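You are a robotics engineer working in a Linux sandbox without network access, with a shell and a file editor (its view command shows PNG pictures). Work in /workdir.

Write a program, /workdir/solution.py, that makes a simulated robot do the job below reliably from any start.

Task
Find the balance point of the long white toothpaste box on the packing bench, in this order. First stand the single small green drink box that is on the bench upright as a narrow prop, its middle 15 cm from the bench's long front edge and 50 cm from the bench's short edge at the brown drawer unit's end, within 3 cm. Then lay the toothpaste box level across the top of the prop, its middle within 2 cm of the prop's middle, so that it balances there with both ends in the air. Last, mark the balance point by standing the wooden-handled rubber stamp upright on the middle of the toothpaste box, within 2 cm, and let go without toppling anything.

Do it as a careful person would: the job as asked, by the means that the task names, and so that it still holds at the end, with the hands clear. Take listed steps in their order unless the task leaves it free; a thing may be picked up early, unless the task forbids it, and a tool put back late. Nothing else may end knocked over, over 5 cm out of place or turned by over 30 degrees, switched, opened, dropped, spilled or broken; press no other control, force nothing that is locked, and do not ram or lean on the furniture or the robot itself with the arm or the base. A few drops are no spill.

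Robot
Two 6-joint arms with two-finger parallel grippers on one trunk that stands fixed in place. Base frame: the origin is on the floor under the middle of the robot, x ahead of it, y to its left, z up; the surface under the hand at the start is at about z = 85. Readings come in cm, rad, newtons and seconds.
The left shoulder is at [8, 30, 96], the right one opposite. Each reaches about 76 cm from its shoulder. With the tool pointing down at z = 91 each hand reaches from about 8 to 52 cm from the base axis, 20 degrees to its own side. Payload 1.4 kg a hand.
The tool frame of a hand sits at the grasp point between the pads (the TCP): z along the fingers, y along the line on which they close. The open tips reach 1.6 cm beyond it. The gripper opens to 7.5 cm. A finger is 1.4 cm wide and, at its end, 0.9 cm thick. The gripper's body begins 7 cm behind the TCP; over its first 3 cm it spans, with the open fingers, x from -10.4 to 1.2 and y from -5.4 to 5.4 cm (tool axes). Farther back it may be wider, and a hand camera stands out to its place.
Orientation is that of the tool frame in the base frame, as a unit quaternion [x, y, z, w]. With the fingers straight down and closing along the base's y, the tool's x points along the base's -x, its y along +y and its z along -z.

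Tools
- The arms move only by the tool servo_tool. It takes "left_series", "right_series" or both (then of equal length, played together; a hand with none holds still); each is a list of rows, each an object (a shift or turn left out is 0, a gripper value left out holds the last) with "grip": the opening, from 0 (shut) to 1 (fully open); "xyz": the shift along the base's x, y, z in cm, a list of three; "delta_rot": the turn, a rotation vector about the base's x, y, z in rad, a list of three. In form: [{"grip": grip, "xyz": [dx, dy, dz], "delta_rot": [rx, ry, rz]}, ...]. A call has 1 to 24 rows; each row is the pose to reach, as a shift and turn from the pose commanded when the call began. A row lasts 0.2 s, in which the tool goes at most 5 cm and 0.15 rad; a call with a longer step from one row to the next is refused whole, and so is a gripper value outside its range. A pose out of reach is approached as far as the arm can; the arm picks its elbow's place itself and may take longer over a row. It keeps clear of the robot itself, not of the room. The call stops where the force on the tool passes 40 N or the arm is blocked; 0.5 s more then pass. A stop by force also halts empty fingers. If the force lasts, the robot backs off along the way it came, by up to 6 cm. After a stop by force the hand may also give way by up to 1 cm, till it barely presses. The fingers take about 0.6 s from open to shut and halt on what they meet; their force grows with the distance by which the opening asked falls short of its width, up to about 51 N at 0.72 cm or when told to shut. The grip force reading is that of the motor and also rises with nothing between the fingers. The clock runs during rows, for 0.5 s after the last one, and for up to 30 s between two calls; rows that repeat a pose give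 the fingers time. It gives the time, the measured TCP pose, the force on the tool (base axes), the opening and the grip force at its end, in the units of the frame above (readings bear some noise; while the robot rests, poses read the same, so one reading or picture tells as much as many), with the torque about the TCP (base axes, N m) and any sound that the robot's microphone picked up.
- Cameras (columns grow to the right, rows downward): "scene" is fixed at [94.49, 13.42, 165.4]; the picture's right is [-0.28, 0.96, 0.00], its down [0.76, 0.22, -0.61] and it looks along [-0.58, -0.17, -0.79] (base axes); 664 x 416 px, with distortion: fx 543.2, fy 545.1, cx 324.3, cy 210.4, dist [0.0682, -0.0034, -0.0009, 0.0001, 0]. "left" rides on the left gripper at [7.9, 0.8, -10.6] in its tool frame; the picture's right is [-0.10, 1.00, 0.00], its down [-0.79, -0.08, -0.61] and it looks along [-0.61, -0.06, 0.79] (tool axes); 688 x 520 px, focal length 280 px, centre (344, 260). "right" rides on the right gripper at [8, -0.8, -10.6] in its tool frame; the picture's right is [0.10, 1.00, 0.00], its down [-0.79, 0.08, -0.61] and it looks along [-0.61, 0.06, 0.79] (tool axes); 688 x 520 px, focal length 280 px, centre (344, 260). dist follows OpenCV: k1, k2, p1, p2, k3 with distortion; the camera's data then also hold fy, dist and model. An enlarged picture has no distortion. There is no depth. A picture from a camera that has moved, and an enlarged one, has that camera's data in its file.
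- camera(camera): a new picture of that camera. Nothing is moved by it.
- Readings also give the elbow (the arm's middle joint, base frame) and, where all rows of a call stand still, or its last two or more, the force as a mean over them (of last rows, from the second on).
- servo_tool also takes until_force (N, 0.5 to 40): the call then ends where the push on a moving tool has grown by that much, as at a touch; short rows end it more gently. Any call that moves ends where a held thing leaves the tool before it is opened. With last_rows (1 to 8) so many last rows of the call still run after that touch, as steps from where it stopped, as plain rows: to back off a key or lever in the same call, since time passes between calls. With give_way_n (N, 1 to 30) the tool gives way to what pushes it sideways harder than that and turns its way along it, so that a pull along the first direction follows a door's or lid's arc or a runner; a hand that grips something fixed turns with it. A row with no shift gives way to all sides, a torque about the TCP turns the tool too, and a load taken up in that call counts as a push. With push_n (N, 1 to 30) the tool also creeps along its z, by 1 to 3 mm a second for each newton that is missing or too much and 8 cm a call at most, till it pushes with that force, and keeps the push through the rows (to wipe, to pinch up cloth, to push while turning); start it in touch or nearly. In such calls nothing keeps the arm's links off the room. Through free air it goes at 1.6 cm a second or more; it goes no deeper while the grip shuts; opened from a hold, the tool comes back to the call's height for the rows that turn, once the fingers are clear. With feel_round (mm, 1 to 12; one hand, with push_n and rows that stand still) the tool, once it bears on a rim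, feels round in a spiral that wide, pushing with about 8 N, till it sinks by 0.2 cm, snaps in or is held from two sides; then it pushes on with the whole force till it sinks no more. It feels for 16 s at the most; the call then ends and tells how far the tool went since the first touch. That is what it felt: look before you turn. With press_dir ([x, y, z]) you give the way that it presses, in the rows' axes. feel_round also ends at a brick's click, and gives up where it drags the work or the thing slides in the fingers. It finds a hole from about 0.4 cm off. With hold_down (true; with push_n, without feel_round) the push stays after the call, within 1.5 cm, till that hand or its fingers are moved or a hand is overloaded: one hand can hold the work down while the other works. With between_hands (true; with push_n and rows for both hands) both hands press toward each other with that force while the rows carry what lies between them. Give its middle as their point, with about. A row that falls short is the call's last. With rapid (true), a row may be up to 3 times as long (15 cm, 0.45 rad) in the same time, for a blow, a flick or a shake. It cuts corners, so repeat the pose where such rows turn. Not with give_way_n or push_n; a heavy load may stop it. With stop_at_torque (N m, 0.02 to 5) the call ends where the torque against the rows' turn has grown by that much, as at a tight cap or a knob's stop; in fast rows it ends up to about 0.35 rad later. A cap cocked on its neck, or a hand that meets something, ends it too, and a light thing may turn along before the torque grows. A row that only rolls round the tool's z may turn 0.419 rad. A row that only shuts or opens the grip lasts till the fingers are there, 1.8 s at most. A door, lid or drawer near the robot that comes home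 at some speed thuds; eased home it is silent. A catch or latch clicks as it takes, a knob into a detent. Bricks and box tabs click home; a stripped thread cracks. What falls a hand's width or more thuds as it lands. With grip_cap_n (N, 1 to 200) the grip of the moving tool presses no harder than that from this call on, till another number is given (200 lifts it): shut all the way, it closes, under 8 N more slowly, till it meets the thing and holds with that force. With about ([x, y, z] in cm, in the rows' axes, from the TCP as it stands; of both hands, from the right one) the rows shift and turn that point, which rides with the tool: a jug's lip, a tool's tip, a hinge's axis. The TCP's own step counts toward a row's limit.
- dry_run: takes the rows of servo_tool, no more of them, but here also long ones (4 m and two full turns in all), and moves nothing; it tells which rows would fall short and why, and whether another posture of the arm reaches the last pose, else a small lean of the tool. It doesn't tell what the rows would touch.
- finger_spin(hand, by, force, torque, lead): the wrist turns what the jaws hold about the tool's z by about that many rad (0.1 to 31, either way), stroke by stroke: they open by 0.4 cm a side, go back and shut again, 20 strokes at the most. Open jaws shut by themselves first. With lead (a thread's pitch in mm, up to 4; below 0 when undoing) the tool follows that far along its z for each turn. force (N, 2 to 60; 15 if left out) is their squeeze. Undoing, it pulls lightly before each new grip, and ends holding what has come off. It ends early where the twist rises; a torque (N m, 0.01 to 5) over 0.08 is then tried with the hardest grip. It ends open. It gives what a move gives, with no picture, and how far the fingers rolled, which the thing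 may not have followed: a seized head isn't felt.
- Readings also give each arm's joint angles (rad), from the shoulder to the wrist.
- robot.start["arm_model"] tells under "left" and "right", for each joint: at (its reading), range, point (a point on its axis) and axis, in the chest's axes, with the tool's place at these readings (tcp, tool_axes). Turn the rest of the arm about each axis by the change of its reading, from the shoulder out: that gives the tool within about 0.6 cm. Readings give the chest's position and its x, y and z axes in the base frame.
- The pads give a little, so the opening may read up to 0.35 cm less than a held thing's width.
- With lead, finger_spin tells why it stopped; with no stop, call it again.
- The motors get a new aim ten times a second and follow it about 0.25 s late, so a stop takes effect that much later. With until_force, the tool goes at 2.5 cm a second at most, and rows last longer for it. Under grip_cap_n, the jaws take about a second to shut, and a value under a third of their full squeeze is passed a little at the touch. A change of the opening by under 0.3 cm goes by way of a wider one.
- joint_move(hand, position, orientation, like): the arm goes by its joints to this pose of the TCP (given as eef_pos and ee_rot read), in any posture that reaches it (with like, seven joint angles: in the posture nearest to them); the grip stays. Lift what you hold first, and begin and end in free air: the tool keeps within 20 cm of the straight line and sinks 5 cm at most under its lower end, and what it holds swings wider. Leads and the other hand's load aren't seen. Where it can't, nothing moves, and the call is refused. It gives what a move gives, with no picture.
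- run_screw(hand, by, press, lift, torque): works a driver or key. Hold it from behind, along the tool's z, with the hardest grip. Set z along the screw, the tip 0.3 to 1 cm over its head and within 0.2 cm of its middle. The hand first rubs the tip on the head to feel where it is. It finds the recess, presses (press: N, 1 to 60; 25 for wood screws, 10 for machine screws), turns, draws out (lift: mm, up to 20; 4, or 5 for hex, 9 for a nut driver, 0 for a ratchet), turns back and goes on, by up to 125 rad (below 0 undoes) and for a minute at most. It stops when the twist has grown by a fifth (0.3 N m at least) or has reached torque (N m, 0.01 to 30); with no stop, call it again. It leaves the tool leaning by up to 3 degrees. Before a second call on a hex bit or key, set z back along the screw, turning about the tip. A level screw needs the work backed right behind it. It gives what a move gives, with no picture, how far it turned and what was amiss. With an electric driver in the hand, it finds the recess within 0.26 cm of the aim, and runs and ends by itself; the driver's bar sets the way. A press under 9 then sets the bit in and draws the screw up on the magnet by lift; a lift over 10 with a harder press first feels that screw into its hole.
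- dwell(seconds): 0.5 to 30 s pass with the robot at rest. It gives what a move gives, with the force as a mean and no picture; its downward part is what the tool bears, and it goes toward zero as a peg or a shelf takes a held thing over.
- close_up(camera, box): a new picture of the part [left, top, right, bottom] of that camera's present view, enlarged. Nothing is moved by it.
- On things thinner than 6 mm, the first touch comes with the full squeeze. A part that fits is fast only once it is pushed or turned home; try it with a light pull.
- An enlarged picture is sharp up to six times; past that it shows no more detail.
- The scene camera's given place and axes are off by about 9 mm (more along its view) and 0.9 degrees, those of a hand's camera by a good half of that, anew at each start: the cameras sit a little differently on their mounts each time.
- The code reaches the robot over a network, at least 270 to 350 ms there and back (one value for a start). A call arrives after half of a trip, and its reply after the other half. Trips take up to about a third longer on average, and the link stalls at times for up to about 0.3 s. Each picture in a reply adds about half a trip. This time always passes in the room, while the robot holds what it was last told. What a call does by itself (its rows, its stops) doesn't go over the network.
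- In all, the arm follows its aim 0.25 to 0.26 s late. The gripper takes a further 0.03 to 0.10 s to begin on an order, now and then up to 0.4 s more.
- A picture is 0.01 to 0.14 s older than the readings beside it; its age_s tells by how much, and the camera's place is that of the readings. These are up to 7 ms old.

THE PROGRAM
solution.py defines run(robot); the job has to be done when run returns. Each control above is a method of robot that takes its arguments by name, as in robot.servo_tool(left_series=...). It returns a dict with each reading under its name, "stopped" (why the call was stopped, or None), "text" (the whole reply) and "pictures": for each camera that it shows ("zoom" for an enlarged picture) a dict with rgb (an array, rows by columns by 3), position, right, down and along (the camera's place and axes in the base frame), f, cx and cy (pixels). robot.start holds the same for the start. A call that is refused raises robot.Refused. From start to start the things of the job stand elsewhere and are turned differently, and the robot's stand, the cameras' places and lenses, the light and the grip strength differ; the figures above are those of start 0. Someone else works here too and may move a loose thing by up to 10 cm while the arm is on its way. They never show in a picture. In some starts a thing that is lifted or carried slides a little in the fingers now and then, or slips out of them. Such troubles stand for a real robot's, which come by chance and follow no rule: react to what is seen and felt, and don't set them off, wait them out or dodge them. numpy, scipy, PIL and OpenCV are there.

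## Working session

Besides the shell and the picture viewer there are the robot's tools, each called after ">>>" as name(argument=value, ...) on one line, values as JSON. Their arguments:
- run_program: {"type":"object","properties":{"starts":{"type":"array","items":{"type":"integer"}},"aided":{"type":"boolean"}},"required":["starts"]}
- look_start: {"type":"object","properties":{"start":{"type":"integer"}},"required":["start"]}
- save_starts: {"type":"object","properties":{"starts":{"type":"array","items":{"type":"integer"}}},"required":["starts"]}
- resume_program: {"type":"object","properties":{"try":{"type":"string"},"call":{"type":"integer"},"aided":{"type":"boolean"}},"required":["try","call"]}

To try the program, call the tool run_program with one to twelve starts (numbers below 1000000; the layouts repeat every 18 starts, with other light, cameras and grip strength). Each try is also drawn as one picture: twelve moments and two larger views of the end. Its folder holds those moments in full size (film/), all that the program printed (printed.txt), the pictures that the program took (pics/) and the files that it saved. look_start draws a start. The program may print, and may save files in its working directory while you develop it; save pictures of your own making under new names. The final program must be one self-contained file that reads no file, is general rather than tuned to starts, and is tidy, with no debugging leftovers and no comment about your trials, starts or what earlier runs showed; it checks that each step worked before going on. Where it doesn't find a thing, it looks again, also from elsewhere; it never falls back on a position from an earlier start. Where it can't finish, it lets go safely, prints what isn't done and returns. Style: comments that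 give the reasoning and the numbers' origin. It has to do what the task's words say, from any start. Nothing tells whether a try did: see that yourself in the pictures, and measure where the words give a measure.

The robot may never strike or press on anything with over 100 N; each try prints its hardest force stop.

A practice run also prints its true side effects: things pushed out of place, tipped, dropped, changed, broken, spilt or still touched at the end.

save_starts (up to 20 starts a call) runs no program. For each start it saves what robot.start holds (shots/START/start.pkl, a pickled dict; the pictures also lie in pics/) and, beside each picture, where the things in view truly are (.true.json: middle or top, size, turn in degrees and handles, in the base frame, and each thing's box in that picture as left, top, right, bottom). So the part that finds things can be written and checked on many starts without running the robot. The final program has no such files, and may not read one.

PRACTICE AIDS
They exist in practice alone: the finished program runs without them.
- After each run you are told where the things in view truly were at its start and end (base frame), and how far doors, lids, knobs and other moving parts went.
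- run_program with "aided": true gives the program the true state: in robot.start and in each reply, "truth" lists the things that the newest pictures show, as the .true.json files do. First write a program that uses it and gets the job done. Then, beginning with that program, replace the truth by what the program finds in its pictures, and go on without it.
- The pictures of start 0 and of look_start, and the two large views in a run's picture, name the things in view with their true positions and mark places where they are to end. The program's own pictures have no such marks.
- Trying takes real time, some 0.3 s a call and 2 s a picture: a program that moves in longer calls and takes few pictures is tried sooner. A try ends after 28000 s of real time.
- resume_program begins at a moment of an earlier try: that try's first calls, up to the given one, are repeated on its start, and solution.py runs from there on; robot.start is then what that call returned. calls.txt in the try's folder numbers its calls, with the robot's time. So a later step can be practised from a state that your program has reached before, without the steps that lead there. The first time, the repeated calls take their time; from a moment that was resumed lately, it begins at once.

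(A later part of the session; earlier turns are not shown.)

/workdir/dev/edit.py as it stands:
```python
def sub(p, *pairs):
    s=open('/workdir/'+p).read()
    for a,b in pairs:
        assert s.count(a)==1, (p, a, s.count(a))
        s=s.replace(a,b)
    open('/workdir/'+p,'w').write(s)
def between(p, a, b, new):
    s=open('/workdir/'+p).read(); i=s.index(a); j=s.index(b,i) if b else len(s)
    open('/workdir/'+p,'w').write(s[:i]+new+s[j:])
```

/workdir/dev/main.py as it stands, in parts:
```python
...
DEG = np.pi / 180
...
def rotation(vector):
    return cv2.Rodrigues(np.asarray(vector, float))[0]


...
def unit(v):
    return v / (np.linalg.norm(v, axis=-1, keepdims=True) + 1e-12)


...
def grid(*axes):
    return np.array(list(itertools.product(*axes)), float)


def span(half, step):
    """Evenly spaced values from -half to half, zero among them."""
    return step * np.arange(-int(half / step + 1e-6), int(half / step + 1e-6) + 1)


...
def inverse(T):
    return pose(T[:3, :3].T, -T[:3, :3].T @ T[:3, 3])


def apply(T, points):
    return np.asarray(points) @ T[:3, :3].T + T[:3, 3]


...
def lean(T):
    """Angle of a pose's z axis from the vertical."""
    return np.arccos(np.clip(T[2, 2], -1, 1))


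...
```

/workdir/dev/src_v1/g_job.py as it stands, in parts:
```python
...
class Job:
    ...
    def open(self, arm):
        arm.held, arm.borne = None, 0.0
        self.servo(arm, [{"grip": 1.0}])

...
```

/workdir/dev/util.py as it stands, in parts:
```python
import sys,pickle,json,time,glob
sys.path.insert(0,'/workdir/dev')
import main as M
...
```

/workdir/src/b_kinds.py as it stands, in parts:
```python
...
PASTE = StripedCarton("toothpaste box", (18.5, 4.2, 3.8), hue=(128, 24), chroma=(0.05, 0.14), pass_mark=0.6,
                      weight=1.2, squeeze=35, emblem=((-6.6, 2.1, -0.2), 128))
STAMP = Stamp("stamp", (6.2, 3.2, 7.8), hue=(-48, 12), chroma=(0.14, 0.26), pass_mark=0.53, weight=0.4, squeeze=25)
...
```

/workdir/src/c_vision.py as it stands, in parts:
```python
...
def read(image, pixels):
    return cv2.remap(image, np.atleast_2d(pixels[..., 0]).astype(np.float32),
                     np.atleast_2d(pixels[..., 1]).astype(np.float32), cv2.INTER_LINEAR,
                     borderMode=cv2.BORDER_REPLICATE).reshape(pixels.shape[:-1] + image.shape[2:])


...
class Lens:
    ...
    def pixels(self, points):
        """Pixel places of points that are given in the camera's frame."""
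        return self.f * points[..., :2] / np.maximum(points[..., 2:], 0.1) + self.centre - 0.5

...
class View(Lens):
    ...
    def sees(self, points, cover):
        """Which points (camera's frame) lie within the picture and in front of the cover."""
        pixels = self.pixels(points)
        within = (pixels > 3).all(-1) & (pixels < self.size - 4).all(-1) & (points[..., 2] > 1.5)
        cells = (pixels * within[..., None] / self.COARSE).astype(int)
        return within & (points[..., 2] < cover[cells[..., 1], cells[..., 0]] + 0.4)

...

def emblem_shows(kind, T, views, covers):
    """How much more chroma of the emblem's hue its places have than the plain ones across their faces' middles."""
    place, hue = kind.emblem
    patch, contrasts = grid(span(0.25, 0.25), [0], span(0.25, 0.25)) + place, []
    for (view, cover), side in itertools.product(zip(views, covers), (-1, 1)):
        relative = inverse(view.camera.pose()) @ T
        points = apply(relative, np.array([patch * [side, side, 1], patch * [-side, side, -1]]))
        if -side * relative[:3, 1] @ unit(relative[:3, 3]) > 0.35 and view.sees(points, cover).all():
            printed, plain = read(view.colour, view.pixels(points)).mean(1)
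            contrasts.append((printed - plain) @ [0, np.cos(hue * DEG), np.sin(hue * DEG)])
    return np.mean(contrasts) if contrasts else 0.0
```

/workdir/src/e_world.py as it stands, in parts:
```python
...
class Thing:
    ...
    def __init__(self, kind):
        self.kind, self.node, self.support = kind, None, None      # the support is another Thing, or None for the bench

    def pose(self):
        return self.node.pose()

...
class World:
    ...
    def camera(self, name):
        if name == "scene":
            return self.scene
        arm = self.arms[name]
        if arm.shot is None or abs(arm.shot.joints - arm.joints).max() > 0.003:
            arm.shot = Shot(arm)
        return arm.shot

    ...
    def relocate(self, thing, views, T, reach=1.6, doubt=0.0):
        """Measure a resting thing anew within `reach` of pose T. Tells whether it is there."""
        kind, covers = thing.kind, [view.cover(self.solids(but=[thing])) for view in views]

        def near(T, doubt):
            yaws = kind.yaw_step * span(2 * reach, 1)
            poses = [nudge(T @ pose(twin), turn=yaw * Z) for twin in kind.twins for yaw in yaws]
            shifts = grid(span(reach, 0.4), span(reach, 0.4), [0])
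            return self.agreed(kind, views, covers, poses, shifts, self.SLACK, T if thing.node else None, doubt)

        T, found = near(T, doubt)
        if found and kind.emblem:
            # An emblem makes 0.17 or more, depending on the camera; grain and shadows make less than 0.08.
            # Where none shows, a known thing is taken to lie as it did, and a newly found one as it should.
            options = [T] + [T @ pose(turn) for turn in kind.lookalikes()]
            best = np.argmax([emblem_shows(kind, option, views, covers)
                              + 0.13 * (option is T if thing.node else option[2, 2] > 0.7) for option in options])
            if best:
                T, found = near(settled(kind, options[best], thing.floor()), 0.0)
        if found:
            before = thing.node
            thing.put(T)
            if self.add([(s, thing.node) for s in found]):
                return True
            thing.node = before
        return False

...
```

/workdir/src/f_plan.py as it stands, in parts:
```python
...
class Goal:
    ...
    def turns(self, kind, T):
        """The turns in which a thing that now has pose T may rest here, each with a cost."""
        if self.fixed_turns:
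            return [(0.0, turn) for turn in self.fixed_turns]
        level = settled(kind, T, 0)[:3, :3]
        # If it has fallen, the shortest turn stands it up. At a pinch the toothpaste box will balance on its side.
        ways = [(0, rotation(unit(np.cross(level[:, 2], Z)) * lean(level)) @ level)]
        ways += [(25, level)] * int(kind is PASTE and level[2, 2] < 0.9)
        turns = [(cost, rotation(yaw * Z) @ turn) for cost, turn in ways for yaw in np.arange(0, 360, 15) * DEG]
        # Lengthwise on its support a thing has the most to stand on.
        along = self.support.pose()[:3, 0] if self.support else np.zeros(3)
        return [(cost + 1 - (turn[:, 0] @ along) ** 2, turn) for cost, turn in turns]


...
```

```bash
cd /workdir && cat src/g_job.py; cat dev/build.sh dev/edit.py
```

```text
# ---------------------------------------------------------------------------------------- the job

class Job:
    ROUNDS = 14     # three steps, and room for repeating or undoing each of them a few times
    # Poses of the left hand (the right one's are their mirror images) as (TCP, heading, tilt). At home a hand is out of
    # the other's way and sees the prop's place from the side; the rest are for finding what is hidden from there.
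    HOME = ((38, 34, 113), -38, 53)
    LOOKOUTS = [((42, 24, 110), -25, 35), ((36, 30, 108), 0, 30), ((34, 14, 108), -10, 30)]
    END_LOOKOUTS = [((40, 30, 107), 20, 25), ((44, 38, 106), 35, 25), ((36, 42, 108), 15, 25), ((42, 46, 107), 45, 30)]

    def __init__(self, robot):
        self.robot, self.world = robot, World(robot)
        self.arms = list(self.world.arms.values())
        # The cameras guide the hand to about 3 mm; the close planner is for when the usual room cannot be had.
        self.planner, self.close_planner = Planner(self.world, 1.2), Planner(self.world, 0.5)
        world = self.world
        # Each step with what is accepted of it: the task's 3, 2 and 2 cm, less the estimate's doubt.
        self.steps = [(world.drink, Goal(spot=world.prop_place), 1.9), (world.paste, Goal(world.drink), 1.1),
                      (world.stamp, Goal(world.paste), 1.2)]
        self.unfitted, self.uncalibrated = list(self.arms), list(self.arms)

    # ---- moving

    def servo(self, arm, rows, **options):
        reply = self.robot.servo_tool(**{arm.hand + "_series": rows}, **options)
        stopped = reply["stopped"]
        if stopped:     # the command falls back to where the arm is; time for the fingers to shut if they are empty
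            reply, arm.borne = self.robot.dwell(seconds=1.5), 0.0
        for each in self.arms:
            each.read(reply)
        if arm.held and arm.opening < 1:    # the thinnest part of any of the things is 1.4 cm
            thing, arm.held, arm.borne = arm.held, None, 0.0
            thing.node = None
            raise Setback(f"the {thing.kind.name} slipped out of the fingers")
        if stopped:
            raise Setback(f"the {arm.hand} arm was stopped: {stopped}")

    def move(self, arm, goal, pace=2.5, weight=None):
        """Go by the difference from the readings to the goal's joints, in a straight line, at most `pace` cm a row.

        As only differences are commanded, what the command already allows for sag and friction is kept.
        """
        weight = arm.borne if weight is None else weight
        start, end = arm.joints + arm.droop(arm.joints, arm.borne), goal + arm.droop(goal, weight)
        arm.borne = weight
        line = [arm.chain(joints)[0] for joints in np.linspace(start, end, 9)]
        length = 8 * max(off_by(a, b, 30) for a, b in zip(line, line[1:]))
        # Easing in and out makes the fastest row 1.5 times the mean; a turn of 0.15 rad counts as 4.5 cm.
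        shares = np.linspace(0, 1, int(1.5 * length / pace) + 2)
        poses = [arm.chain(start + share * share * (3 - 2 * share) * (end - start))[0] for share in shares]
        for first in range(0, len(poses) - 1, 24):      # a call takes 24 rows
            origin, *rest = poses[first:first + 25]
            self.servo(arm, [{"xyz": (T[:3, 3] - origin[:3, 3]).tolist(),
                              "delta_rot": rotvec(T[:3, :3] @ origin[:3, :3].T).tolist()} for T in rest])

    def joints_for(self, arm, T):
        joints = arm.solve(T, arm.joints, 0.04)
        if joints is None:
            raise Setback(f"a pose is out of the {arm.hand} arm's reach")
        return joints

    def reach(self, arm, T, within=0.8, pace=1.5, weight=None):
        """A straight move, repeated while the joints' friction leaves it more than `within` cm short."""
        goal, push = self.joints_for(arm, T), 0
        for repeat in range(4):
            self.move(arm, goal, pace, weight)
            miss, push = off_by(arm.pose(), T, 12), push + goal - arm.joints
            if miss < within:
                return
            if repeat and miss > 1.5:   # friction alone holds the tool back by about 1 cm
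                self.move(arm, arm.joints - push)
                raise Setback(f"the {arm.hand} hand met something")

    def travel(self, arm, T):
        # On a planned route the arm may change to the posture that the plans reckon with: the one nearest to its first.
        goal = arm.solve(T)
        for joints in self.planner.route(arm, self.joints_for(arm, T) if goal is None else goal):
            self.reach(arm, arm.pose(joints), 1.2, 2.5 if arm.held else 3.5)

    def visit(self, arm, post):
        (x, y, z), heading, tilt = post
        T = tool_pose((x, arm.side * y, z), arm.side * heading * DEG, tilt * DEG)
        if off_by(arm.pose(), T, 30) > 5:
            self.travel(arm, T)

    def go_home(self):
        for arm in sorted(self.arms, key=lambda arm: arm.side * arm.pose()[1, 3]):
            self.visit(arm, self.HOME)

    def release(self, arm, pressed=0.0):
        """Open the hand and draw it back along its fingers; failing room for that, straight up; failing that, stay."""
        arm.held, arm.borne = None, 0.0
        # After a touch the command lies below the hand, by the push and by 1 cm of friction. Left so, it would sink.
        self.servo(arm, [{"grip": 1.0}, {"xyz": [0, 0, min(pressed, 2.5) + 1]}])
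        ways = self.planner.backed(arm.pose()), nudge(arm.pose(), Planner.BACK * Z), arm.pose()
        self.reach(arm, max(ways, key=lambda T: min(self.planner.room_at(arm, T), 0.3)))

    # ---- looking

    def cameras(self, first=None):
        names = [arm.hand for arm in self.arms if arm not in self.uncalibrated] + ["scene"]
        return sorted(names, key=lambda name: first is None or name != first.hand)

    def views(self, points, first=None):
        return [self.world.look(name, points) for name in self.cameras(first)]

    def missing(self):
        return [thing for thing in self.world.stack if not thing.node]

    def search(self, names, doubt=0.12):
        """Look for the things whose places are unknown. `doubt` turns down what is only seen half hidden."""
        world = self.world
        views = self.missing() and [world.look(name) for name in names]
        for below, thing in zip([None] + world.stack, world.stack):
            if not thing.node and world.end and below in world.resting():
                world.find_on(thing, below, self.views(below.pose()[:3, 3] + grid((-9, 9), (-9, 9), (0, 12))))
            if not thing.node:
                world.find(thing, views, self.cameras(), doubt)

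    def take_stock(self, name):
        """Look for the bench's front edge and for all the things with one camera."""
        world = self.world
        if not world.front:
            world.find_front(world.look(name))
        self.search([name])
        world.find_goods(world.look(name))

    def ready_camera(self, arm):
        """Measure a hand camera's mount and pose if that is still to be done. Tells whether it can be relied on."""
        if arm in self.unfitted and self.world.fit_mount(arm, self.robot.camera(camera=arm.hand)["pictures"][arm.hand]):
            self.unfitted.remove(arm)
        if arm in self.uncalibrated and len(self.world.resting()) > 1 and self.world.calibrate(arm.hand):
            self.uncalibrated.remove(arm)
        return arm not in self.uncalibrated

    def survey(self):
        """With the hands at home, look for all that is unknown; then from ever other places, till nothing is."""
        world = self.world
        for post, arm in itertools.product([self.HOME] + self.LOOKOUTS, self.arms):
            if world.front and not self.missing() and not self.uncalibrated:
                break
            self.visit(arm, post)
            if self.missing() or not world.front:
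                self.take_stock("scene")
            if self.ready_camera(arm):
                self.take_stock(arm.hand)
            self.visit(arm, self.HOME)
        self.search(self.cameras(), doubt=0.0)
        if not world.front or self.missing() or self.uncalibrated:
            raise Setback("not found: " + ", ".join([thing.kind.name for thing in self.missing()]
                                                    + ["the bench's front edge"] * (not world.front)
                                                    + ["landmarks for a hand's camera"] * bool(self.uncalibrated)))
        left = world.arms["left"]
        for post in self.END_LOOKOUTS:
            if not world.end:
                self.visit(left, post)
                view = world.look("left")
                world.confirm(world.resting(), [view])
                world.find_end(view)
        self.visit(left, self.HOME)
        if not world.end:
            raise Setback("not found: the bench's short edge")

    def check(self, thing, views):
        """Is a resting thing still about where it was? If not, its place and that of all on top of it are forgotten."""
        world = self.world
        if thing.node and not (world.confirm([thing], views) or world.relocate(thing, views, thing.pose(), 2.8)):
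            thing.node = None
        for above in world.stack:
            if above.support and not above.support.node:
                above.node, above.support = None, None
        return bool(thing.node)

    def review(self):
        """See from where the hands are now whether all is where it is thought to be, and search for what is not."""
        world = self.world
        things = world.resting()
        if things:
            framed = [thing for thing in things if thing in world.stack] or things
            seen = world.confirm(things, self.views(np.vstack([thing.corners() for thing in framed])))
            for thing in world.stack:
                if thing in world.resting() and thing not in seen:
                    self.check(thing, self.views(thing.corners()))
        self.search(self.cameras())

    def measure_grasp(self, arm):
        self.world.relocate_held(arm, self.views(apply(arm.pose() @ arm.grasp, arm.held.kind.skin), arm))

    def watch(self, arm, goal):
        """Measure the held thing, and in the same pictures what it is to be put on."""
        world, thing = self.world, arm.held
        points = apply(arm.pose() @ arm.grasp, thing.kind.skin)
        views = self.views(np.vstack([points, goal.support.corners() if goal.support else goal.point()]), arm)
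        if goal.support and not self.check(goal.support, views):
            raise Setback(f"what the {thing.kind.name} is to be put on is not where it was")
        world.confirm([other for other in world.resting() if other is not goal.support], views)
        # On the bench it can be set down by feel.
        if not world.relocate_held(arm, views) and goal.support:
            raise Setback(f"the {thing.kind.name} is not seen in the fingers")

    # ---- taking and placing

    def aim(self, plan, planned):
        """Look at the thing again, as it may be moved at any time, and give the tool's pose for taking it."""
        thing = plan.thing
        if not self.world.relocate(thing, self.views(thing.corners(), plan.arm), thing.pose()):
            thing.node = None
        if not thing.node or off_by(thing.pose(), planned, 6) > 2.5:
            raise Setback(f"the {thing.kind.name} is not where it was")
        return thing.pose() @ inverse(plan.grasp)

    def approach(self, plan, planned):
        """Bring the open hand before the thing, with a look from above all things first."""
        arm, backed = plan.arm, self.planner.backed
        tool = planned @ inverse(plan.grasp)
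        high = backed(tool)
        high[2, 3] = max(high[2, 3] + 3, BENCH_Z + 17)
        if self.planner.room_at(arm, high) > Planner.FAR:
            self.travel(arm, high)
            tool = self.aim(plan, planned)
        self.travel(arm, backed(tool))
        for _ in range(2):
            tool = self.aim(plan, planned)
            if off_by(arm.pose(), backed(tool), 12) < 0.6:
                break
            self.reach(arm, backed(tool), 0.4)
        return tool

    def pick(self, plan):
        arm, thing, planned = plan.arm, plan.thing, plan.thing.pose()
        tool = self.approach(plan, planned)
        try:
            self.reach(arm, nudge(tool, 0.7 * Z), 0.4)
            for _ in range(3):
                tool = self.aim(plan, planned)
                # Off the line between the pads, one finger would push it before the other closes.
                miss = (inverse(arm.pose()) @ tool)[:3, 3]
                if abs(miss[1]) < 0.3 and np.linalg.norm(miss) < 0.55:
                    break
                self.reach(arm, tool, 0.25)
            self.servo(arm, [{"grip": 0.0}], grip_cap_n=thing.kind.squeeze)
            if not -1.2 < arm.opening - plan.width < 0.6:
                raise Setback(f"the fingers did not close on the {thing.kind.name}")
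        except Setback:
            self.release(arm)
            raise
        arm.held, thing.support, seen = thing, None, inverse(arm.pose()) @ thing.pose()
        arm.grasp = arm.seat = gripped = squared(seen, plan.grasp if thing.kind.flat else seen)
        self.reach(arm, nudge(arm.pose(), Planner.LIFT * Z), weight=thing.kind.weight)
        self.measure_grasp(arm)
        if apart(arm.grasp, gripped)[0] > 1.5:      # the pads reach about 2.5 cm down the sides of the things
            self.set_down_here(arm)
            raise Setback(f"the {thing.kind.name} slid in the fingers")

    def line_up(self, arm, goal, turn, height):
        """Bring the held thing squarely over its goal, as the cameras see it."""
        kind = arm.held.kind
        for _ in range(4):
            T, aim = arm.pose() @ arm.grasp, goal.pose(kind, turn, height)
            if aside(T, aim) < 0.35 and abs(T[2, 3] - aim[2, 3]) < 0.5 and lean(T @ inverse(aim)) < 2 * DEG:
                return
            self.reach(arm, aim @ inverse(arm.grasp), 0.25)
            self.watch(arm, goal)
        if not self.squarely_over(arm, goal, turn):
            raise Setback(f"the {kind.name} would not line up with its place")

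    def squarely_over(self, arm, goal, turn):
        """Would the held thing stay if let go here? The least steady, the drink box, falls at a lean of 18 degrees."""
        T, aim = arm.pose() @ arm.grasp, goal.pose(arm.held.kind, turn)
        return aside(T, aim) < (0.9 if goal.support else 1.5) and lean(T @ inverse(aim)) < 7 * DEG

    def lower(self, arm, goal, turn):
        """Sink in small steps till the hand stalls, and give its lag. The force reading is too rough for this."""
        kind, pressed = arm.held.kind, 0.0
        while True:
            aim, before = goal.pose(kind, turn) @ inverse(arm.grasp), arm.pose()[2, 3]
            gap = before - aim[2, 3]
            # The arm gives 1 to 2 N a cm, so this is a push of about 1 N; away from the goal, lag may be mere friction.
            if pressed > (0.45 if gap < 0.3 else 1.4):
                return pressed
            if gap < -1.5:
                raise Setback(f"the {kind.name} met nothing to rest on")
            aim[2, 3] = before - 0.5
            self.move(arm, self.joints_for(arm, aim))
            pressed = max(0.0, pressed + arm.pose()[2, 3] - aim[2, 3])

    def place(self, arm, goal, turn):
        thing, last_gap, pressed = arm.held, np.inf, 0.0
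        self.travel(arm, goal.pose(thing.kind, turn, Planner.LIFT) @ inverse(arm.grasp))
        self.watch(arm, goal)
        self.line_up(arm, goal, turn, 2.5)
        self.line_up(arm, goal, turn, 1.0)
        for _ in range(4):
            pressed += self.lower(arm, goal, turn)
            # Let the support take most of the weight, or the arm would spring up while the fingers open.
            self.move(arm, arm.joints, weight=0.3 * thing.kind.weight)
            self.watch(arm, goal)
            T = arm.pose() @ arm.grasp
            gap = T[2, 3] - goal.pose(thing.kind, turn)[2, 3]
            if not self.squarely_over(arm, goal, turn):
                self.reach(arm, nudge(arm.pose(), 1.5 * Z), weight=thing.kind.weight)
                self.watch(arm, goal)
                self.line_up(arm, goal, turn, 1.0)
                gap, pressed = np.inf, 0.0
            elif gap < 0.3 or last_gap - 0.15 < gap < 1:    # it is seen to rest, or a second push gets it no lower
                thing.support = goal.support
                thing.put(T)
                return self.release(arm, pressed)
            last_gap = gap
        raise Setback(f"the {thing.kind.name} would not come to rest")

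    def carry_out(self, plan):
        arm = plan.arm
        self.pick(plan)
        # It sits a little differently in the fingers than was planned, so another turn may now be the best.
        plan = self.close_planner.best(plan.thing, arm.pose() @ arm.grasp, plan.goal, [(0, arm, arm.grasp, 0)]) or plan
        self.place(arm, plan.goal, plan.turn)

    def free_hand(self, arm):
        """Put down what the hand still holds after a setback, and leave the fingers open."""
        thing = arm.held
        if thing:
            points = apply(arm.pose() @ arm.grasp, thing.kind.skin)
            if distances(points, self.planner.obstacles(arm)).min() < 2:
                self.reach(arm, nudge(arm.pose(), 2.5 * Z), weight=thing.kind.weight)
            self.review()
            self.measure_grasp(arm)
            plan = self.close_planner.plan_aside(thing, [(0, arm, arm.grasp, 0)], T=arm.pose() @ arm.grasp)
            if not plan:
                raise Setback(f"no place to put the {thing.kind.name} down")
            self.place(arm, plan.goal, plan.turn)
        elif arm.opening < OPEN - 0.3:
            self.release(arm)

    def set_down_here(self, arm):
        """Lower the held thing onto whatever is under it, and let go."""
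        if arm.held:
            thing, T, pressed = arm.held, arm.pose() @ arm.grasp, 0.0
            with suppress(Setback):
                pressed = self.lower(arm, Goal(spot=np.r_[T[:2, 3], BENCH_Z].copy), T[:3, :3])
            thing.node = None
            self.release(arm, pressed)

    # ---- the whole

    def undone(self):
        """The steps from the first that does not hold."""
        for k, (thing, goal, tolerance) in enumerate(self.steps):
            if not (self.world.end and thing in self.world.resting() and thing.support is goal.support):
                return self.steps[k:]
            # What already bears a load is not undone for a difference that may be the estimate's own.
            tolerance += 0.5 * any(other.support is thing for other in self.world.stack)
            T = thing.pose()
            upright = thing.kind is PASTE or abs(T[2, 2]) > 0.98
            if not upright or aside(T, pose(place=goal.point())) > tolerance:
                return self.steps[k:]
        return []

    def round(self):
        """Look, and take one step. Tells whether all holds with the hands at home."""
        for arm in self.arms:
            self.free_hand(arm)
        self.review()
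        self.go_home()
        if not self.undone():
            self.review()
        self.survey()
        if not self.undone():
            return True
        thing, goal, _ = self.undone()[0]
        plan = self.planner.plan(thing, goal) or self.close_planner.plan(thing, goal)
        if not plan:
            raise Setback(f"no way found to move the {thing.kind.name}")
        self.carry_out(plan)
        return False

    def attempt(self, step, *arguments):
        try:
            return step(*arguments)
        except (Setback, self.robot.Refused) as setback:
            print("Setback:", setback)
            return False

    def rise(self, arm):
        """The hands begin among the things, which are not known yet: straight up first."""
        self.move(arm, self.joints_for(arm, nudge(arm.pose(), 9 * Z)))

    def do(self):
        pictures = self.robot.start["pictures"]
        self.unfitted = [arm for arm in self.arms if not self.world.fit_mount(arm, pictures[arm.hand])]
        for arm in self.arms:
            self.attempt(self.rise, arm)
        self.attempt(self.go_home)
        if any(self.attempt(self.round) for _ in range(self.ROUNDS)):
            return
        for arm in self.arms:
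            self.attempt(self.free_hand, arm)
            self.attempt(self.set_down_here, arm)
        self.attempt(self.review)
        self.attempt(self.go_home)


def run(robot):
    job = Job(robot)
    job.do()
    undone = [thing.kind.name for thing, _, _ in job.undone()]
    if undone:
        print("Not done: the placing of the " + ", the ".join(undone) + ".")
    else:
        print("Done: the toothpaste box balances on the prop, and the stamp stands on its middle.")
#!/bin/bash
# build.sh clean | dev [tailfile]
cd /workdir
cat src/[a-z]_*.py > dev/main.py
if [ "$1" = clean ]; then cp dev/main.py solution.py; elif [ "$1" = dev ]; then cat dev/main.py ${2:-dev/tail.py} > solution.py; fi
def sub(p, *pairs):
    s=open('/workdir/'+p).read()
    for a,b in pairs:
        assert s.count(a)==1, (p, a, s.count(a))
        s=s.replace(a,b)
    open('/workdir/'+p,'w').write(s)
def between(p, a, b, new):
    s=open('/workdir/'+p).read(); i=s.index(a); j=s.index(b,i) if b else len(s)
    open('/workdir/'+p,'w').write(s[:i]+new+s[j:])
```

```bash
cd /workdir && cat > /tmp/e.py <<'EOF'
import sys; sys.path.insert(0,'/workdir/dev')
from edit import *
sub('src/b_kinds.py', ('emblem=((-6.6, 2.1, -0.2), 128)', 'emblem=((-6.05, 2.1, 0), 128)'))
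between('src/c_vision.py', 'def emblem_shows', None, '''def emblem_shows(kind, T, views, covers):
    """How much more chroma of the emblem's hue its places have than the plain ones across their faces' middles.

    What counts at a place is the best solid patch of 3 mm near it: a small miss does no harm, and lettering is too thin.
    """
    place, hue = kind.emblem
    along, up = span(1.0, 0.1), span(0.5, 0.1)
    area, contrasts = grid(along, [0], up) + place, []
    for (view, cover), side in itertools.product(zip(views, covers), (-1, 1)):
        relative = inverse(view.camera.pose()) @ T
        points = apply(relative, np.array([area * [side, side, 1], area * [-side, side, -1]]))
        if (-side * unit(points) @ relative[:3, 1] > 0.35).all() and view.sees(points, cover).all():
            tints = read(view.colour, view.pixels(points)) @ [0, np.cos(hue * DEG), np.sin(hue * DEG)]
            printed, plain = [cv2.erode(tint, np.ones((3, 3)))[1:-1, 1:-1].max()
                              for tint in tints.reshape(2, len(along), len(up))]
            contrasts.append(printed - plain)
    return np.mean(contrasts) if contrasts else 0.0
''')
sub('src/c_vision.py', ("    What counts at a place is the best solid patch of 3 mm near it: a small miss does no harm, and lettering is too thin.",
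 "    At each place the best solid patch of 3 mm near it counts: a small miss does no harm, and lettering is too thin."))
sub('src/e_world.py',
 ("        self.kind, self.node, self.support = kind, None, None      # the support is another Thing, or None for the bench\n",
  "        self.kind, self.node, self.support = kind, None, None      # the support is another Thing, or None for the bench\n"
  "        self.handled = False    # only a thing that has been in the fingers can have been turned over\n"),
 ("""        if found and kind.emblem:
            # An emblem makes 0.17 or more, depending on the camera; grain and shadows make less than 0.08.
""", """        if found and kind.emblem and (thing.handled or T[2, 2] < 0.7):
            # An emblem makes 0.2 to 0.65, depending on the camera; grain, shadows and other print make 0.1 at most.
"""),
 ("+ 0.13 * (option is T", "+ 0.16 * (option is T"))
sub('src/f_plan.py',
 ("""        # If it has fallen, the shortest turn stands it up. At a pinch the toothpaste box will balance on its side.
        ways = [(0, rotation(unit(np.cross(level[:, 2], Z)) * lean(level)) @ level)]
        ways += [(25, level)] * int(kind is PASTE and level[2, 2] < 0.9)
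""", """        ways = [(0, level)]
        if abs(level[2, 2]) < 0.9:
            # It lies on a side, and the shortest turn stands it up. At a pinch the toothpaste box balances as it lies.
            ways = [(0, rotation(unit(np.cross(level[:, 2], Z)) * lean(level)) @ level)]
            ways += [(25, level)] * (kind is PASTE)
"""))
sub('src/g_job.py',
 ("        arm.held, thing.support, seen = thing, None, inverse(arm.pose()) @ thing.pose()\n",
  "        arm.held, thing.support, thing.handled, seen = thing, None, True, inverse(arm.pose()) @ thing.pose()\n"))
EOF
python /tmp/e.py && dev/build.sh dev && awk 'length>120' dev/main.py; python -c "import ast;ast.parse(open('solution.py').read())"; cat dev/tail.py; cat dev/t_ds.py
```

```text
# ======================= development harness (not part of the final program)
import pickle, time as _time, traceback, os, sys
np.set_printoptions(precision=2, suppress=True, linewidth=200)
_KEY = {'drink box': 'barley', 'toothpaste box': 'tooth', 'stamp': 'rubber', 'pink box': 'pink'}
def _pack(r):
    r = dict(r); r['pictures'] = {k: dict(p, rgb=None) for k, p in (r.get('pictures') or {}).items()}
    return r
class Logged:
    def __init__(s, robot):
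        s.r, s.start, s.Refused, s.n, s.truth, s.t = robot, robot.start, robot.Refused, 0, {}, 0
        s.f = open('log.pkl', 'wb') if type(robot).__name__ != 'Replay' else None
        s.note('start', {}, robot.start)
    def note(s, name, kw, r):
        if s.f: pickle.dump((name, kw, _pack(r)), s.f); s.f.flush()
        s.t = r.get('time', s.t) or s.t
        for t in r.get('truth') or []:
            s.truth[t['name']] = t
    def __getattr__(s, name):
        def call(**kw):
            if s.n > 700: raise RuntimeError('call cap')
            r = getattr(s.r, name)(**kw); s.n += 1; s.note(name, kw, r)
            if name == 'servo_tool' and ('short' in r['text'] or 'sound' in r['text'].lower()): _p('   TEXT', [l for l in r['text'].split('\n') if 'short' in l or 'sound' in l.lower()])
            return r
        return call
_L = None; _OUT = None
def _p(*a):
    print('[%3d %3.0fs]' % (_L.n, _L.t), *a, file=_OUT, flush=True)
def _d(T): return '(%.1f %.1f %.1f y%.0f l%.1f)' % (*T[:3, 3], np.degrees(np.arctan2(T[1, 0], T[0, 0])), lean(T) / DEG)
def _tr(thing):
    for n, t in _L.truth.items():
        if n.startswith(_KEY[thing.kind.name]) and thing.kind is not PINK and 'centre' in t:
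            return ' true %s y%s t%s err %s' % (t['centre'], t.get('yaw'), t.get('tilt'), thing.pose()[:3, 3] - t['centre'])
    return ''
def _wrap(cls, name, after=None, before=None):
    old = getattr(cls, name)
    def new(self, *a, **k):
        if before: before(self, *a, **k)
        r = old(self, *a, **k)
        if after: after(self, r, *a, **k)
        return r
    setattr(cls, name, new)
_VIEWS = []
def _on_view(w, v, name, pic):
    _VIEWS.append([_L.n, name, v.rgb, v.centre, []])
def _on_add(w, r, pairs):
    for s, node in pairs:
        if s not in w.sightings: _p('    DROPPED', getattr(getattr(s.lens.camera, 'arm', None), 'hand', 'scene'), getattr(s.kind, 'name', 'edge'), '%.2f/%.2f' % (s.score, s.share)); s.score = -s.score
        for e in _VIEWS[-8:]:
            if e[3] is s.lens.centre:
                e[4].append((s.lens.pixels(apply(inverse(s.lens.camera.pose()) @ node.pose(), s.points)), s.score, s.share))
    _flush(8)
def _flush(keep):
    while len(_VIEWS) > keep:
        n, name, rgb, _, ss = _VIEWS.pop(0); im = rgb.copy()
        for uv, sc, sh in ss:
            for q in uv: cv2.circle(im, (int(round(q[0])), int(round(q[1]))), 1, (0, 255, 255), -1)
            q = np.clip(uv.min(0), (0, 30), (600, 500)); cv2.putText(im, '%.2f/%.2f' % (sc, sh), (int(q[0]), int(q[1]) - 3), 0, .6, (255, 255, 0), 2)
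        cv2.putText(im, '%d %s' % (n, name), (3, 20), 0, .7, (255, 80, 80), 2)
        os.makedirs('ov', exist_ok=True); cv2.imwrite('ov/%03d.jpg' % n, im[..., ::-1])
def _ss(w, node): return ' '.join('%s%.2f' % (getattr(getattr(s.lens.camera, 'arm', None), 'hand', 's')[0], s.score) for s in w.sightings if s.node is node)
_wrap(World, 'view_of', _on_view); _wrap(World, 'add', _on_add)
_wrap(World, 'relocate', lambda w, r, t, *a, **k: _p('  relocate', t.kind.name, (_d(t.pose()) + ' ' + _ss(w, t.node) + _tr(t)) if r else 'FAILED'))
_wrap(World, 'relocate_held', lambda w, r, a, *x: _p('  held', (_d(a.held.pose()) + ' ' + _ss(w, a.held.node) + ' grasp %s' % a.grasp[:3, 3] + _tr(a.held)) if r else 'FAILED'))
_wrap(World, 'calibrate', lambda w, r, n: _p('  calibrate', n, r, w.arms[n].offsets.x / DEG, w.scene.x[:3], w.scene.x[3:] / DEG))
_wrap(World, 'fit_mount', lambda w, r, a, p: r or _p('  MOUNT FAILED', a.hand))
_wrap(World, 'find_end', lambda w, r, v: _p('  end', [round(float(s.node.pose()[1, 3]), 1) for s in w.end_guesses], w.end and w.prop_place()))
_wrap(World, 'find_front', lambda w, r, v: _p('  front', w.front and _d(w.front.pose())))
_wrap(Job, 'review', lambda j, r: _p('review', *[('\n        %s %s n%d%s' % (t.kind.name, _d(t.pose()), len(_ss(j.world, t.node).split()), _tr(t))) if t.node else '\n        %s MISSING' % t.kind.name for t in j.world.stack], j.world.end and j.world.prop_place()))
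_wrap(Job, 'pick', lambda j, r, p: _p('picked width %.2f' % p.arm.opening), lambda j, p: _p('PLAN', p.thing.kind.name, p.arm.hand, 'cost %.1f' % p.cost, 'tilt %.0f' % (180 - lean(p.thing.pose() @ inverse(p.grasp)) / DEG), 'to', p.goal.point()))
_wrap(Job, 'measure_grasp', lambda j, r, a: _p('  slid %.2f' % apart(a.grasp, _G[0])[0]), lambda j, a: _G.__setitem__(0, a.grasp)); _G = [None]
_wrap(Job, 'lower', lambda j, r, a, g, t: _p('  lowered gap %.2f' % ((a.pose() @ a.grasp)[2, 3] - g.pose(a.held.kind, t)[2, 3])))
_wrap(Job, 'line_up', lambda j, r, a, g, t, h: _p('  lined up', h, (a.pose() @ a.grasp)[:3, 3] - g.pose(a.held.kind, t)[:3, 3]))
_wrap(Job, 'reach', lambda j, r, a, T, *x, **k: _p('    reach', a.hand, _d(T), 'miss', a.pose()[:3, 3] - T[:3, 3], '%.1f deg' % (apart(a.pose(), T)[1] / DEG)))
_old_es = emblem_shows; _ES = []
def emblem_shows(*a):
    r = _old_es(*a); _ES.append(round(float(r), 2)); return r
_wrap(World, 'relocate', lambda w, r, *a, **k: (_ES and _p('     emblem', _ES), _ES.clear()))
_old_init = Setback.__init__
Setback.__init__ = lambda s, *a: (_old_init(s, *a), _p('SETBACK', *a))[0]
_run = run
def run(robot):
    global _L, _OUT
    _OUT = open('trace.txt', 'w'); _L = Logged(robot); t0 = _time.process_time()
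    try: _run(_L)
    except Exception as e: type(e).__name__ == 'End' or _p(traceback.format_exc()[-900:]); raise
    finally: _flush(0); print('calls', _L.n, 'cpu %.0f' % (_time.process_time() - t0))
from util import *
def records(kindname, step=1):
    k=0
    for f in sorted(glob.glob('/workdir/ds/*.pkl')):
        for r in pickle.load(open(f,'rb')):
            t=r['truth']
            if r['kind']!=kindname or (t.get('tilt') or 0)>6: continue
            if t.get('yaw') is None:
                if r['est'] is None or lean(r['est'])>0.1: continue
                T=pose(r['est'][:3,:3],np.add(t['centre'],r['off']))
            else: T=pose(rotation(t['yaw']*DEG*Z),np.add(t['centre'],r['off']))
            k+=1
            if k%step: continue
            vs=[]
            for v in r['views']:
                view=View(dict(f=v['f'],cx=v['centre'][0],cy=v['centre'][1],rgb=cv2.imdecode(v['png'],1)),Node(v['cam'],np.ones(6)),[]); view.grey=v['grey']
                vs.append((v['name'],view,v['cover']))
            yield f.split('/')[-1][:-4],r,T,vs
NEAR=grid(*[span(0.8,0.4)]*3)
RING=np.array([s for s in grid(span(6,.5),span(6,.5),[0]) if np.linalg.norm(s)>2.6])
def evaluate(kinds,name,step=1,part=(0,1),false=True):
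    res={k:[] for k in kinds}
    for i,(f,r,T,vs) in enumerate(records(name,step)):
        if i%part[1]!=part[0]: continue
        for key,(kind,flip) in kinds.items():
            T1=T@pose(rotation(flip*Z)); row=[]
            for nm,view,cover in vs:
                s=search(view,kind,[T1],NEAR,World.SLACK,cover); fs=(0,0,0)
                if false and s.share>0.3:
                    q=search(view,kind,[nudge(T1,turn=a*DEG*Z) for a in (-6,0,6)],RING,World.SLACK,cover)
                    d=inverse(T1)@q.node.pose()
                    if np.linalg.norm(d[:3,3])>2 and q.share>0.3: fs=(q.score,q.share,abs(d[0,3])>2*abs(d[1,3]))
                e=(inverse(T1)@s.node.pose())[:3,3]
                row.append((s.score,s.share,getattr(s,'edge',0),getattr(s,'colour',0),*fs,*e,nm=='scene'))
            res[key].append((f,r['n'],np.array(row,float)))
    return res
def report(res):
    for key,rows in res.items():
        A=np.vstack([r[2] for r in rows]); A=A[A[:,1]>0.3]
        pc=lambda v,q:np.percentile(v,q).round(2) if len(v) else None
        best=[r[2][r[2][:,1]>0.3,0].max() if (r[2][:,1]>0.3).any() else 0 for r in rows]
        lat=A[(A[:,4]>0)&(A[:,6]==0),4]; lon=A[(A[:,4]>0)&(A[:,6]==1),4]
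        print('%-10s n%d true'%(key,len(A)),pc(A[:,0],[2,10,25,50,90]),'best',pc(best,[0,3,10,50]),'edge',pc(A[:,2],[10,50]),'col',pc(A[:,3],[10,50]),'| false lat',len(lat),pc(lat,[50,90,99]),'lon',len(lon),pc(lon,[50,90]),'| err',np.sqrt((A[A[:,0]>.55,7:10]**2).mean(0)).round(2))
```

```bash
cd /workdir/dev && export OMP_NUM_THREADS=1 OPENBLAS_NUM_THREADS=1 && sed -e "s/^F=.*/F={'k4':emblem_shows}/" t_emb.py > t_emb2.py && (timeout 500 python t_emb2.py "toothpaste box" 2 | tail -4 & timeout 500 python t_emb2.py "drink box" 2 | tail -4; wait)
```

```text
k4   n52 seen 32 true [0.19 0.22 0.31 0.38 0.42 0.92] wrong-true [-0.71  0.    0.    0.    0.  ] max |other| 
014_start101 107 0 [50.6, 26.0, 86.9] [-0.08 -0.01  0.08  0.01]
k4   n62 seen 17 true [-0.08 -0.    0.36  0.59  0.66  0.78] wrong-true [0.   0.   0.01 0.01 0.15] max |other| [0.01 0.03 0.24]
```

```bash
cd /workdir && cat > /tmp/e.py <<'EOF'
import sys; sys.path.insert(0,'/workdir/dev')
from edit import *
sub('src/e_world.py',
 ("            # An emblem makes 0.2 to 0.65, depending on the camera; grain, shadows and other print make 0.1 at most.\n",
  "            # An emblem makes 0.2 to 0.9, depending on the camera; grain, shadows and other print seldom make 0.1.\n"),
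 ("+ 0.16 * (option is T", "+ 0.2 * (option is T"))
EOF
python /tmp/e.py && dev/build.sh dev && rm -rf dev/src_v5 && cp -r src dev/src_v5 && awk 'length>120' dev/main.py; df -h /workdir | tail -1
```

```text
/dev/vda        252G  2.8G   79G   4% /
```

>>> run_program(starts=[217,235,218,219,220,221])

```text
start 217: the program ran to its end; ended at 334 s after 185 calls; force stops 0; side effects: none; picture: runs/019_start217/film.png
truly, at the start (base frame, cm): barley tea drink box middle [57.1, 2.4, 91.2], turned 43.0 degrees; packing bench top [67.5, -21.0, 85.0], turned -90.0 degrees; toothpaste box middle [52.4, 21.4, 86.9], turned -46.0 degrees; rubber stamp middle [48.4, -15.8, 88.9], turned 4.0 degrees; scale power switch middle [58.9, -31.2, 87.2], turned to -9.0 degrees (shut -9.0, open 9.0); pink tampon box middle [65.5, 21.0, 90.0], turned -87.0 degrees; bench scale middle [67.5, -37.0, 85.9], turned -90.0 degrees; yellow pad pack middle [74.0, 37.0, 90.4], turned -76.0 degrees; goods-in card middle [65.5, -55.5, 85.0], turned -87.0 degrees; pink tampon box middle [67.0, 5.0, 90.0], turned -99.0 degrees; yellow pad pack middle [79.0, 19.0, 90.4], turned -95.0 degrees
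truly, at the end (base frame, cm): barley tea drink box middle [45.2, 4.2, 91.2]; packing bench top [67.5, -21.0, 85.0], turned -90.0 degrees; toothpaste box middle [45.5, 3.7, 99.3], turned -1.0 degrees; rubber stamp middle [45.8, 3.8, 105.1], turned 7.0 degrees; scale power switch middle [58.9, -31.2, 87.2], turned to -9.0 degrees (shut -9.0, open 9.0); pink tampon box middle [65.5, 21.0, 90.0], turned -87.0 degrees; bench scale middle [67.5, -37.0, 85.9], turned -90.0 degrees; yellow pad pack middle [74.0, 37.0, 90.4], turned -76.0 degrees; goods-in card middle [65.5, -55.5, 85.0], turned -87.0 degrees
truly, parts that move: scale power switch turns from -9 (shut) to 9 (open) degrees: -9 at the start, -9 to -9 on the way, -9 at the end; bench scale tare button slides from 0 (shut) to 2 (open) mm: -0 at the start, -0 to -0 on the way, -0 at the end; reader power switch turns from -9 (shut) to 9 (open) degrees: -9 at the start, -9 to -9 on the way, -9 at the end; reader clear key slides from 0 (shut) to 3 (open) mm: -0 at the start, -0 to -0 on the way, -0 at the end; printer power switch turns from -9 (shut) to 9 (open) degrees: -9 at the start, -9 to -9 on the way, -9 at the end
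Done: the toothpaste box balances on the prop, and the stamp stands on its middle.
calls 185 cpu 144

start 235: the program ran to its end; ended at 437 s after 227 calls; force stops 0; side effects: none; picture: runs/019_start235/film.png
truly, at the start (base frame, cm): barley tea drink box middle [57.1, 2.4, 91.2], turned 43.0 degrees; packing bench top [67.5, -21.0, 85.0], turned -90.0 degrees; toothpaste box middle [52.4, 21.4, 86.9], turned -46.0 degrees; rubber stamp middle [48.4, -15.8, 88.9], turned 4.0 degrees; scale power switch middle [58.9, -31.2, 87.2], turned to -9.0 degrees (shut -9.0, open 9.0); bench scale tare button middle [58.9, -42.5, 86.9], slid to -0.0 (shut 0.0, open 0.2); pink tampon box middle [65.5, 21.0, 90.0], turned -87.0 degrees; bench scale middle [67.5, -37.0, 85.9], turned -90.0 degrees; yellow pad pack middle [74.0, 37.0, 90.4], turned -76.0 degrees; goods-in card middle [65.5, -55.5, 85.0], turned -87.0 degrees; pink tampon box middle [67.0, 5.0, 90.0], turned -99.0 degrees; yellow pad pack middle [79.0, 19.0, 90.4], turned -95.0 degrees
truly, at the end (base frame, cm): barley tea drink box middle [45.2, 4.0, 91.2]; packing bench top [67.5, -21.0, 85.0], turned -90.0 degrees; toothpaste box middle [45.1, 4.2, 99.3], turned 12.0 degrees; rubber stamp middle [45.1, 4.3, 105.1], turned 4.0 degrees; scale power switch middle [58.9, -31.2, 87.2], turned to -9.0 degrees (shut -9.0, open 9.0); bench scale tare button middle [58.9, -42.5, 86.9], slid to -0.0 (shut 0.0, open 0.2); pink tampon box middle [65.5, 21.0, 90.0], turned -87.0 degrees; bench scale middle [67.5, -37.0, 85.9], turned -90.0 degrees; yellow pad pack middle [74.0, 37.0, 90.4], turned -76.0 degrees
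truly, parts that move: scale power switch turns from -9 (shut) to 9 (open) degrees: -9 at the start, -9 to -9 on the way, -9 at the end; bench scale tare button slides from 0 (shut) to 2 (open) mm: -0 at the start, -0 to -0 on the way, -0 at the end; reader power switch turns from -9 (shut) to 9 (open) degrees: -9 at the start, -9 to -9 on the way, -9 at the end; reader clear key slides from 0 (shut) to 3 (open) mm: -0 at the start, -0 to -0 on the way, -0 at the end; printer power switch turns from -9 (shut) to 9 (open) degrees: -9 at the start, -9 to -9 on the way, -9 at the end
Setback: the toothpaste box slipped out of the fingers
Done: the toothpaste box balances on the prop, and the stamp stands on its middle.
calls 227 cpu 200

start 218: the program ran to its end; ended at 375 s after 197 calls; force stops 0; side effects: none; picture: runs/019_start218/film.png
truly, at the start (base frame, cm): barley tea drink box middle [62.5, -17.2, 91.2], turned -13.0 degrees; packing bench top [72.5, -26.0, 85.0], turned -90.0 degrees; toothpaste box middle [55.2, 13.7, 86.9], turned 162.0 degrees; rubber stamp middle [43.1, -25.1, 88.9], turned 39.0 degrees; scale power switch middle [63.9, -36.2, 87.2], turned to -9.0 degrees (shut -9.0, open 9.0); pink tampon box middle [70.5, 16.0, 90.0], turned -87.0 degrees; bench scale tare button middle [63.9, -47.5, 86.9], slid to -0.0 (shut 0.0, open 0.2); bench scale middle [72.5, -42.0, 85.9], turned -90.0 degrees; pink tampon box middle [72.0, 0.0, 90.0], turned -99.0 degrees
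truly, at the end (base frame, cm): barley tea drink box middle [50.2, -0.9, 91.2]; packing bench top [72.5, -26.0, 85.0], turned -90.0 degrees; toothpaste box middle [50.3, -0.9, 99.3], turned 162.0 degrees; rubber stamp middle [50.7, -1.9, 105.1], turned -2.0 degrees; scale power switch middle [63.9, -36.2, 87.2], turned to -9.0 degrees (shut -9.0, open 9.0); bench scale tare button middle [63.9, -47.5, 86.9], slid to -0.0 (shut 0.0, open 0.2); bench scale middle [72.5, -42.0, 85.9], turned -90.0 degrees
truly, parts that move: scale power switch turns from -9 (shut) to 9 (open) degrees: -9 at the start, -9 to -9 on the way, -9 at the end; bench scale tare button slides from 0 (shut) to 2 (open) mm: -0 at the start, -0 to -0 on the way, -0 at the end; reader power switch turns from -9 (shut) to 9 (open) degrees: -9 at the start, -9 to -9 on the way, -9 at the end; printer power switch turns from -9 (shut) to 9 (open) degrees: -9 at the start, -9 to -9 on the way, -9 at the end; reader clear key slides from 0 (shut) to 3 (open) mm: -0 at the start, -0 to -0 on the way, -0 at the end; printer lid latch slides from 0 (shut) to 7 (open) mm: -0 at the start, -0 to -0 on the way, -0 at the end; print key slides from 0 (shut) to 3 (open) mm: -0 at the start, -0 to -0 on the way, -0 at the end
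Done: the toothpaste box balances on the prop, and the stamp stands on its middle.
calls 197 cpu 166

start 219: the program ran to its end; ended at 395 s after 209 calls; force stops 0; side effects: none; picture: runs/019_start219/film.png
truly, at the start (base frame, cm): barley tea drink box middle [63.9, -9.3, 91.2], turned 52.0 degrees; packing bench top [72.5, -21.0, 85.0], turned -90.0 degrees; toothpaste box middle [56.9, 19.5, 86.9], turned -69.0 degrees; rubber stamp middle [45.5, -21.6, 88.9], turned 136.0 degrees; scale power switch middle [63.9, -31.2, 87.2], turned to -9.0 degrees (shut -9.0, open 9.0); bench scale tare button middle [63.9, -42.5, 86.9], slid to -0.0 (shut 0.0, open 0.2); pink tampon box middle [70.5, 21.0, 90.0], turned -87.0 degrees; bench scale middle [72.5, -37.0, 85.9], turned -90.0 degrees; yellow pad pack middle [79.0, 37.0, 90.4], turned -76.0 degrees; goods-in card middle [70.5, -55.5, 85.0], turned -87.0 degrees; pink tampon box middle [72.0, 5.0, 90.0], turned -99.0 degrees
truly, at the end (base frame, cm): barley tea drink box middle [50.0, 3.8, 91.2]; packing bench top [72.5, -21.0, 85.0], turned -90.0 degrees; toothpaste box middle [50.1, 3.9, 99.3], turned 5.0 degrees; rubber stamp middle [50.1, 4.0, 105.1], turned -165.0 degrees; scale power switch middle [63.9, -31.2, 87.2], turned to -9.0 degrees (shut -9.0, open 9.0); bench scale tare button middle [63.9, -42.5, 86.9], slid to -0.0 (shut 0.0, open 0.2); pink tampon box middle [70.5, 21.0, 90.0], turned -87.0 degrees
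truly, parts that move: scale power switch turns from -9 (shut) to 9 (open) degrees: -9 at the start, -9 to -9 on the way, -9 at the end; bench scale tare button slides from 0 (shut) to 2 (open) mm: -0 at the start, -0 to -0 on the way, -0 at the end; reader power switch turns from -9 (shut) to 9 (open) degrees: -9 at the start, -9 to -9 on the way, -9 at the end; printer power switch turns from -9 (shut) to 9 (open) degrees: -9 at the start, -9 to -9 on the way, -9 at the end; reader clear key slides from 0 (shut) to 3 (open) mm: -0 at the start, -0 to -0 on the way, -0 at the end; printer lid latch slides from 0 (shut) to 7 (open) mm: -0 at the start, -0 to -0 on the way, -0 at the end; print key slides from 0 (shut) to 3 (open) mm: -0 at the start, -0 to -0 on the way, -0 at the end
Done: the toothpaste box balances on the prop, and the stamp stands on its middle.
calls 209 cpu 170

start 220: the program ran to its end; ended at 380 s after 197 calls; force stops 0; side effects: none; picture: runs/019_start220/film.png
truly, at the start (base frame, cm): barley tea drink box middle [62.2, -8.1, 91.2], turned 56.0 degrees; packing bench top [72.5, -26.0, 85.0], turned -90.0 degrees; toothpaste box middle [55.1, 11.9, 86.9], turned -162.0 degrees; rubber stamp middle [42.6, -12.9, 88.9], turned -22.0 degrees; scale power switch middle [63.9, -36.2, 87.2], turned to -9.0 degrees (shut -9.0, open 9.0); pink tampon box middle [70.5, 16.0, 90.0], turned -87.0 degrees; bench scale middle [72.5, -42.0, 85.9], turned -90.0 degrees; yellow pad pack middle [79.0, 32.0, 90.4], turned -76.0 degrees; goods-in card middle [70.5, -60.5, 85.0], turned -87.0 degrees; pink tampon box middle [72.0, 0.0, 90.0], turned -99.0 degrees
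truly, at the end (base frame, cm): barley tea drink box middle [50.0, -0.7, 91.2]; packing bench top [72.5, -26.0, 85.0], turned -90.0 degrees; toothpaste box middle [50.2, -0.3, 99.3], turned -177.0 degrees; rubber stamp middle [50.5, 0.0, 105.1], turned 11.0 degrees; scale power switch middle [63.9, -36.2, 87.2], turned to -9.0 degrees (shut -9.0, open 9.0); pink tampon box middle [70.5, 16.0, 90.0], turned -87.0 degrees
truly, parts that move: scale power switch turns from -9 (shut) to 9 (open) degrees: -9 at the start, -9 to -9 on the way, -9 at the end; bench scale tare button slides from 0 (shut) to 2 (open) mm: -0 at the start, -0 to -0 on the way, -0 at the end; reader power switch turns from -9 (shut) to 9 (open) degrees: -9 at the start, -9 to -9 on the way, -9 at the end; reader clear key slides from 0 (shut) to 3 (open) mm: -0 at the start, -0 to -0 on the way, -0 at the end; printer power switch turns from -9 (shut) to 9 (open) degrees: -9 at the start, -9 to -9 on the way, -9 at the end
Done: the toothpaste box balances on the prop, and the stamp stands on its middle.
calls 197 cpu 163

start 221: the program ran to its end; ended at 421 s after 213 calls; force stops 0; side effects: none; picture: runs/019_start221/film.png
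truly, at the start (base frame, cm): barley tea drink box middle [54.7, -2.5, 91.2], turned -121.0 degrees; packing bench top [67.5, -21.0, 85.0], turned -90.0 degrees; toothpaste box middle [51.0, 21.2, 86.9], turned -62.0 degrees; rubber stamp middle [36.4, -12.5, 88.9], turned -74.0 degrees; scale power switch middle [58.9, -31.2, 87.2], turned to -9.0 degrees (shut -9.0, open 9.0); bench scale tare button middle [58.9, -42.5, 86.9], slid to -0.0 (shut 0.0, open 0.2); pink tampon box middle [65.5, 21.0, 90.0], turned -87.0 degrees; bench scale middle [67.5, -37.0, 85.9], turned -90.0 degrees; yellow pad pack middle [74.0, 37.0, 90.4], turned -76.0 degrees; goods-in card middle [65.5, -55.5, 85.0], turned -87.0 degrees; pink tampon box middle [67.0, 5.0, 90.0], turned -99.0 degrees
truly, at the end (base frame, cm): barley tea drink box middle [45.0, 3.3, 91.2]; packing bench top [67.5, -21.0, 85.0], turned -90.0 degrees; toothpaste box middle [45.0, 3.3, 99.3], turned 13.0 degrees; rubber stamp middle [45.2, 3.5, 105.1], turned -3.0 degrees; scale power switch middle [58.9, -31.2, 87.2], turned to -9.0 degrees (shut -9.0, open 9.0); bench scale tare button middle [58.9, -42.5, 86.9], slid to -0.0 (shut 0.0, open 0.2); pink tampon box middle [65.8, 20.3, 90.0]; bench scale middle [67.5, -37.0, 85.9], turned -90.0 degrees; yellow pad pack middle [74.0, 37.0, 90.4], turned -76.0 degrees; goods-in card middle [65.5, -55.5, 85.0], turned -87.0 degrees
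truly, parts that move: scale power switch turns from -9 (shut) to 9 (open) degrees: -9 at the start, -9 to -9 on the way, -9 at the end; bench scale tare button slides from 0 (shut) to 2 (open) mm: -0 at the start, -0 to -0 on the way, -0 at the end; reader power switch turns from -9 (shut) to 9 (open) degrees: -9 at the start, -9 to -9 on the way, -9 at the end; reader clear key slides from 0 (shut) to 3 (open) mm: -0 at the start, -0 to -0 on the way, -0 at the end
Setback: the toothpaste box is not where it was
Done: the toothpaste box balances on the prop, and the stamp stands on its middle.
calls 213 cpu 205
```

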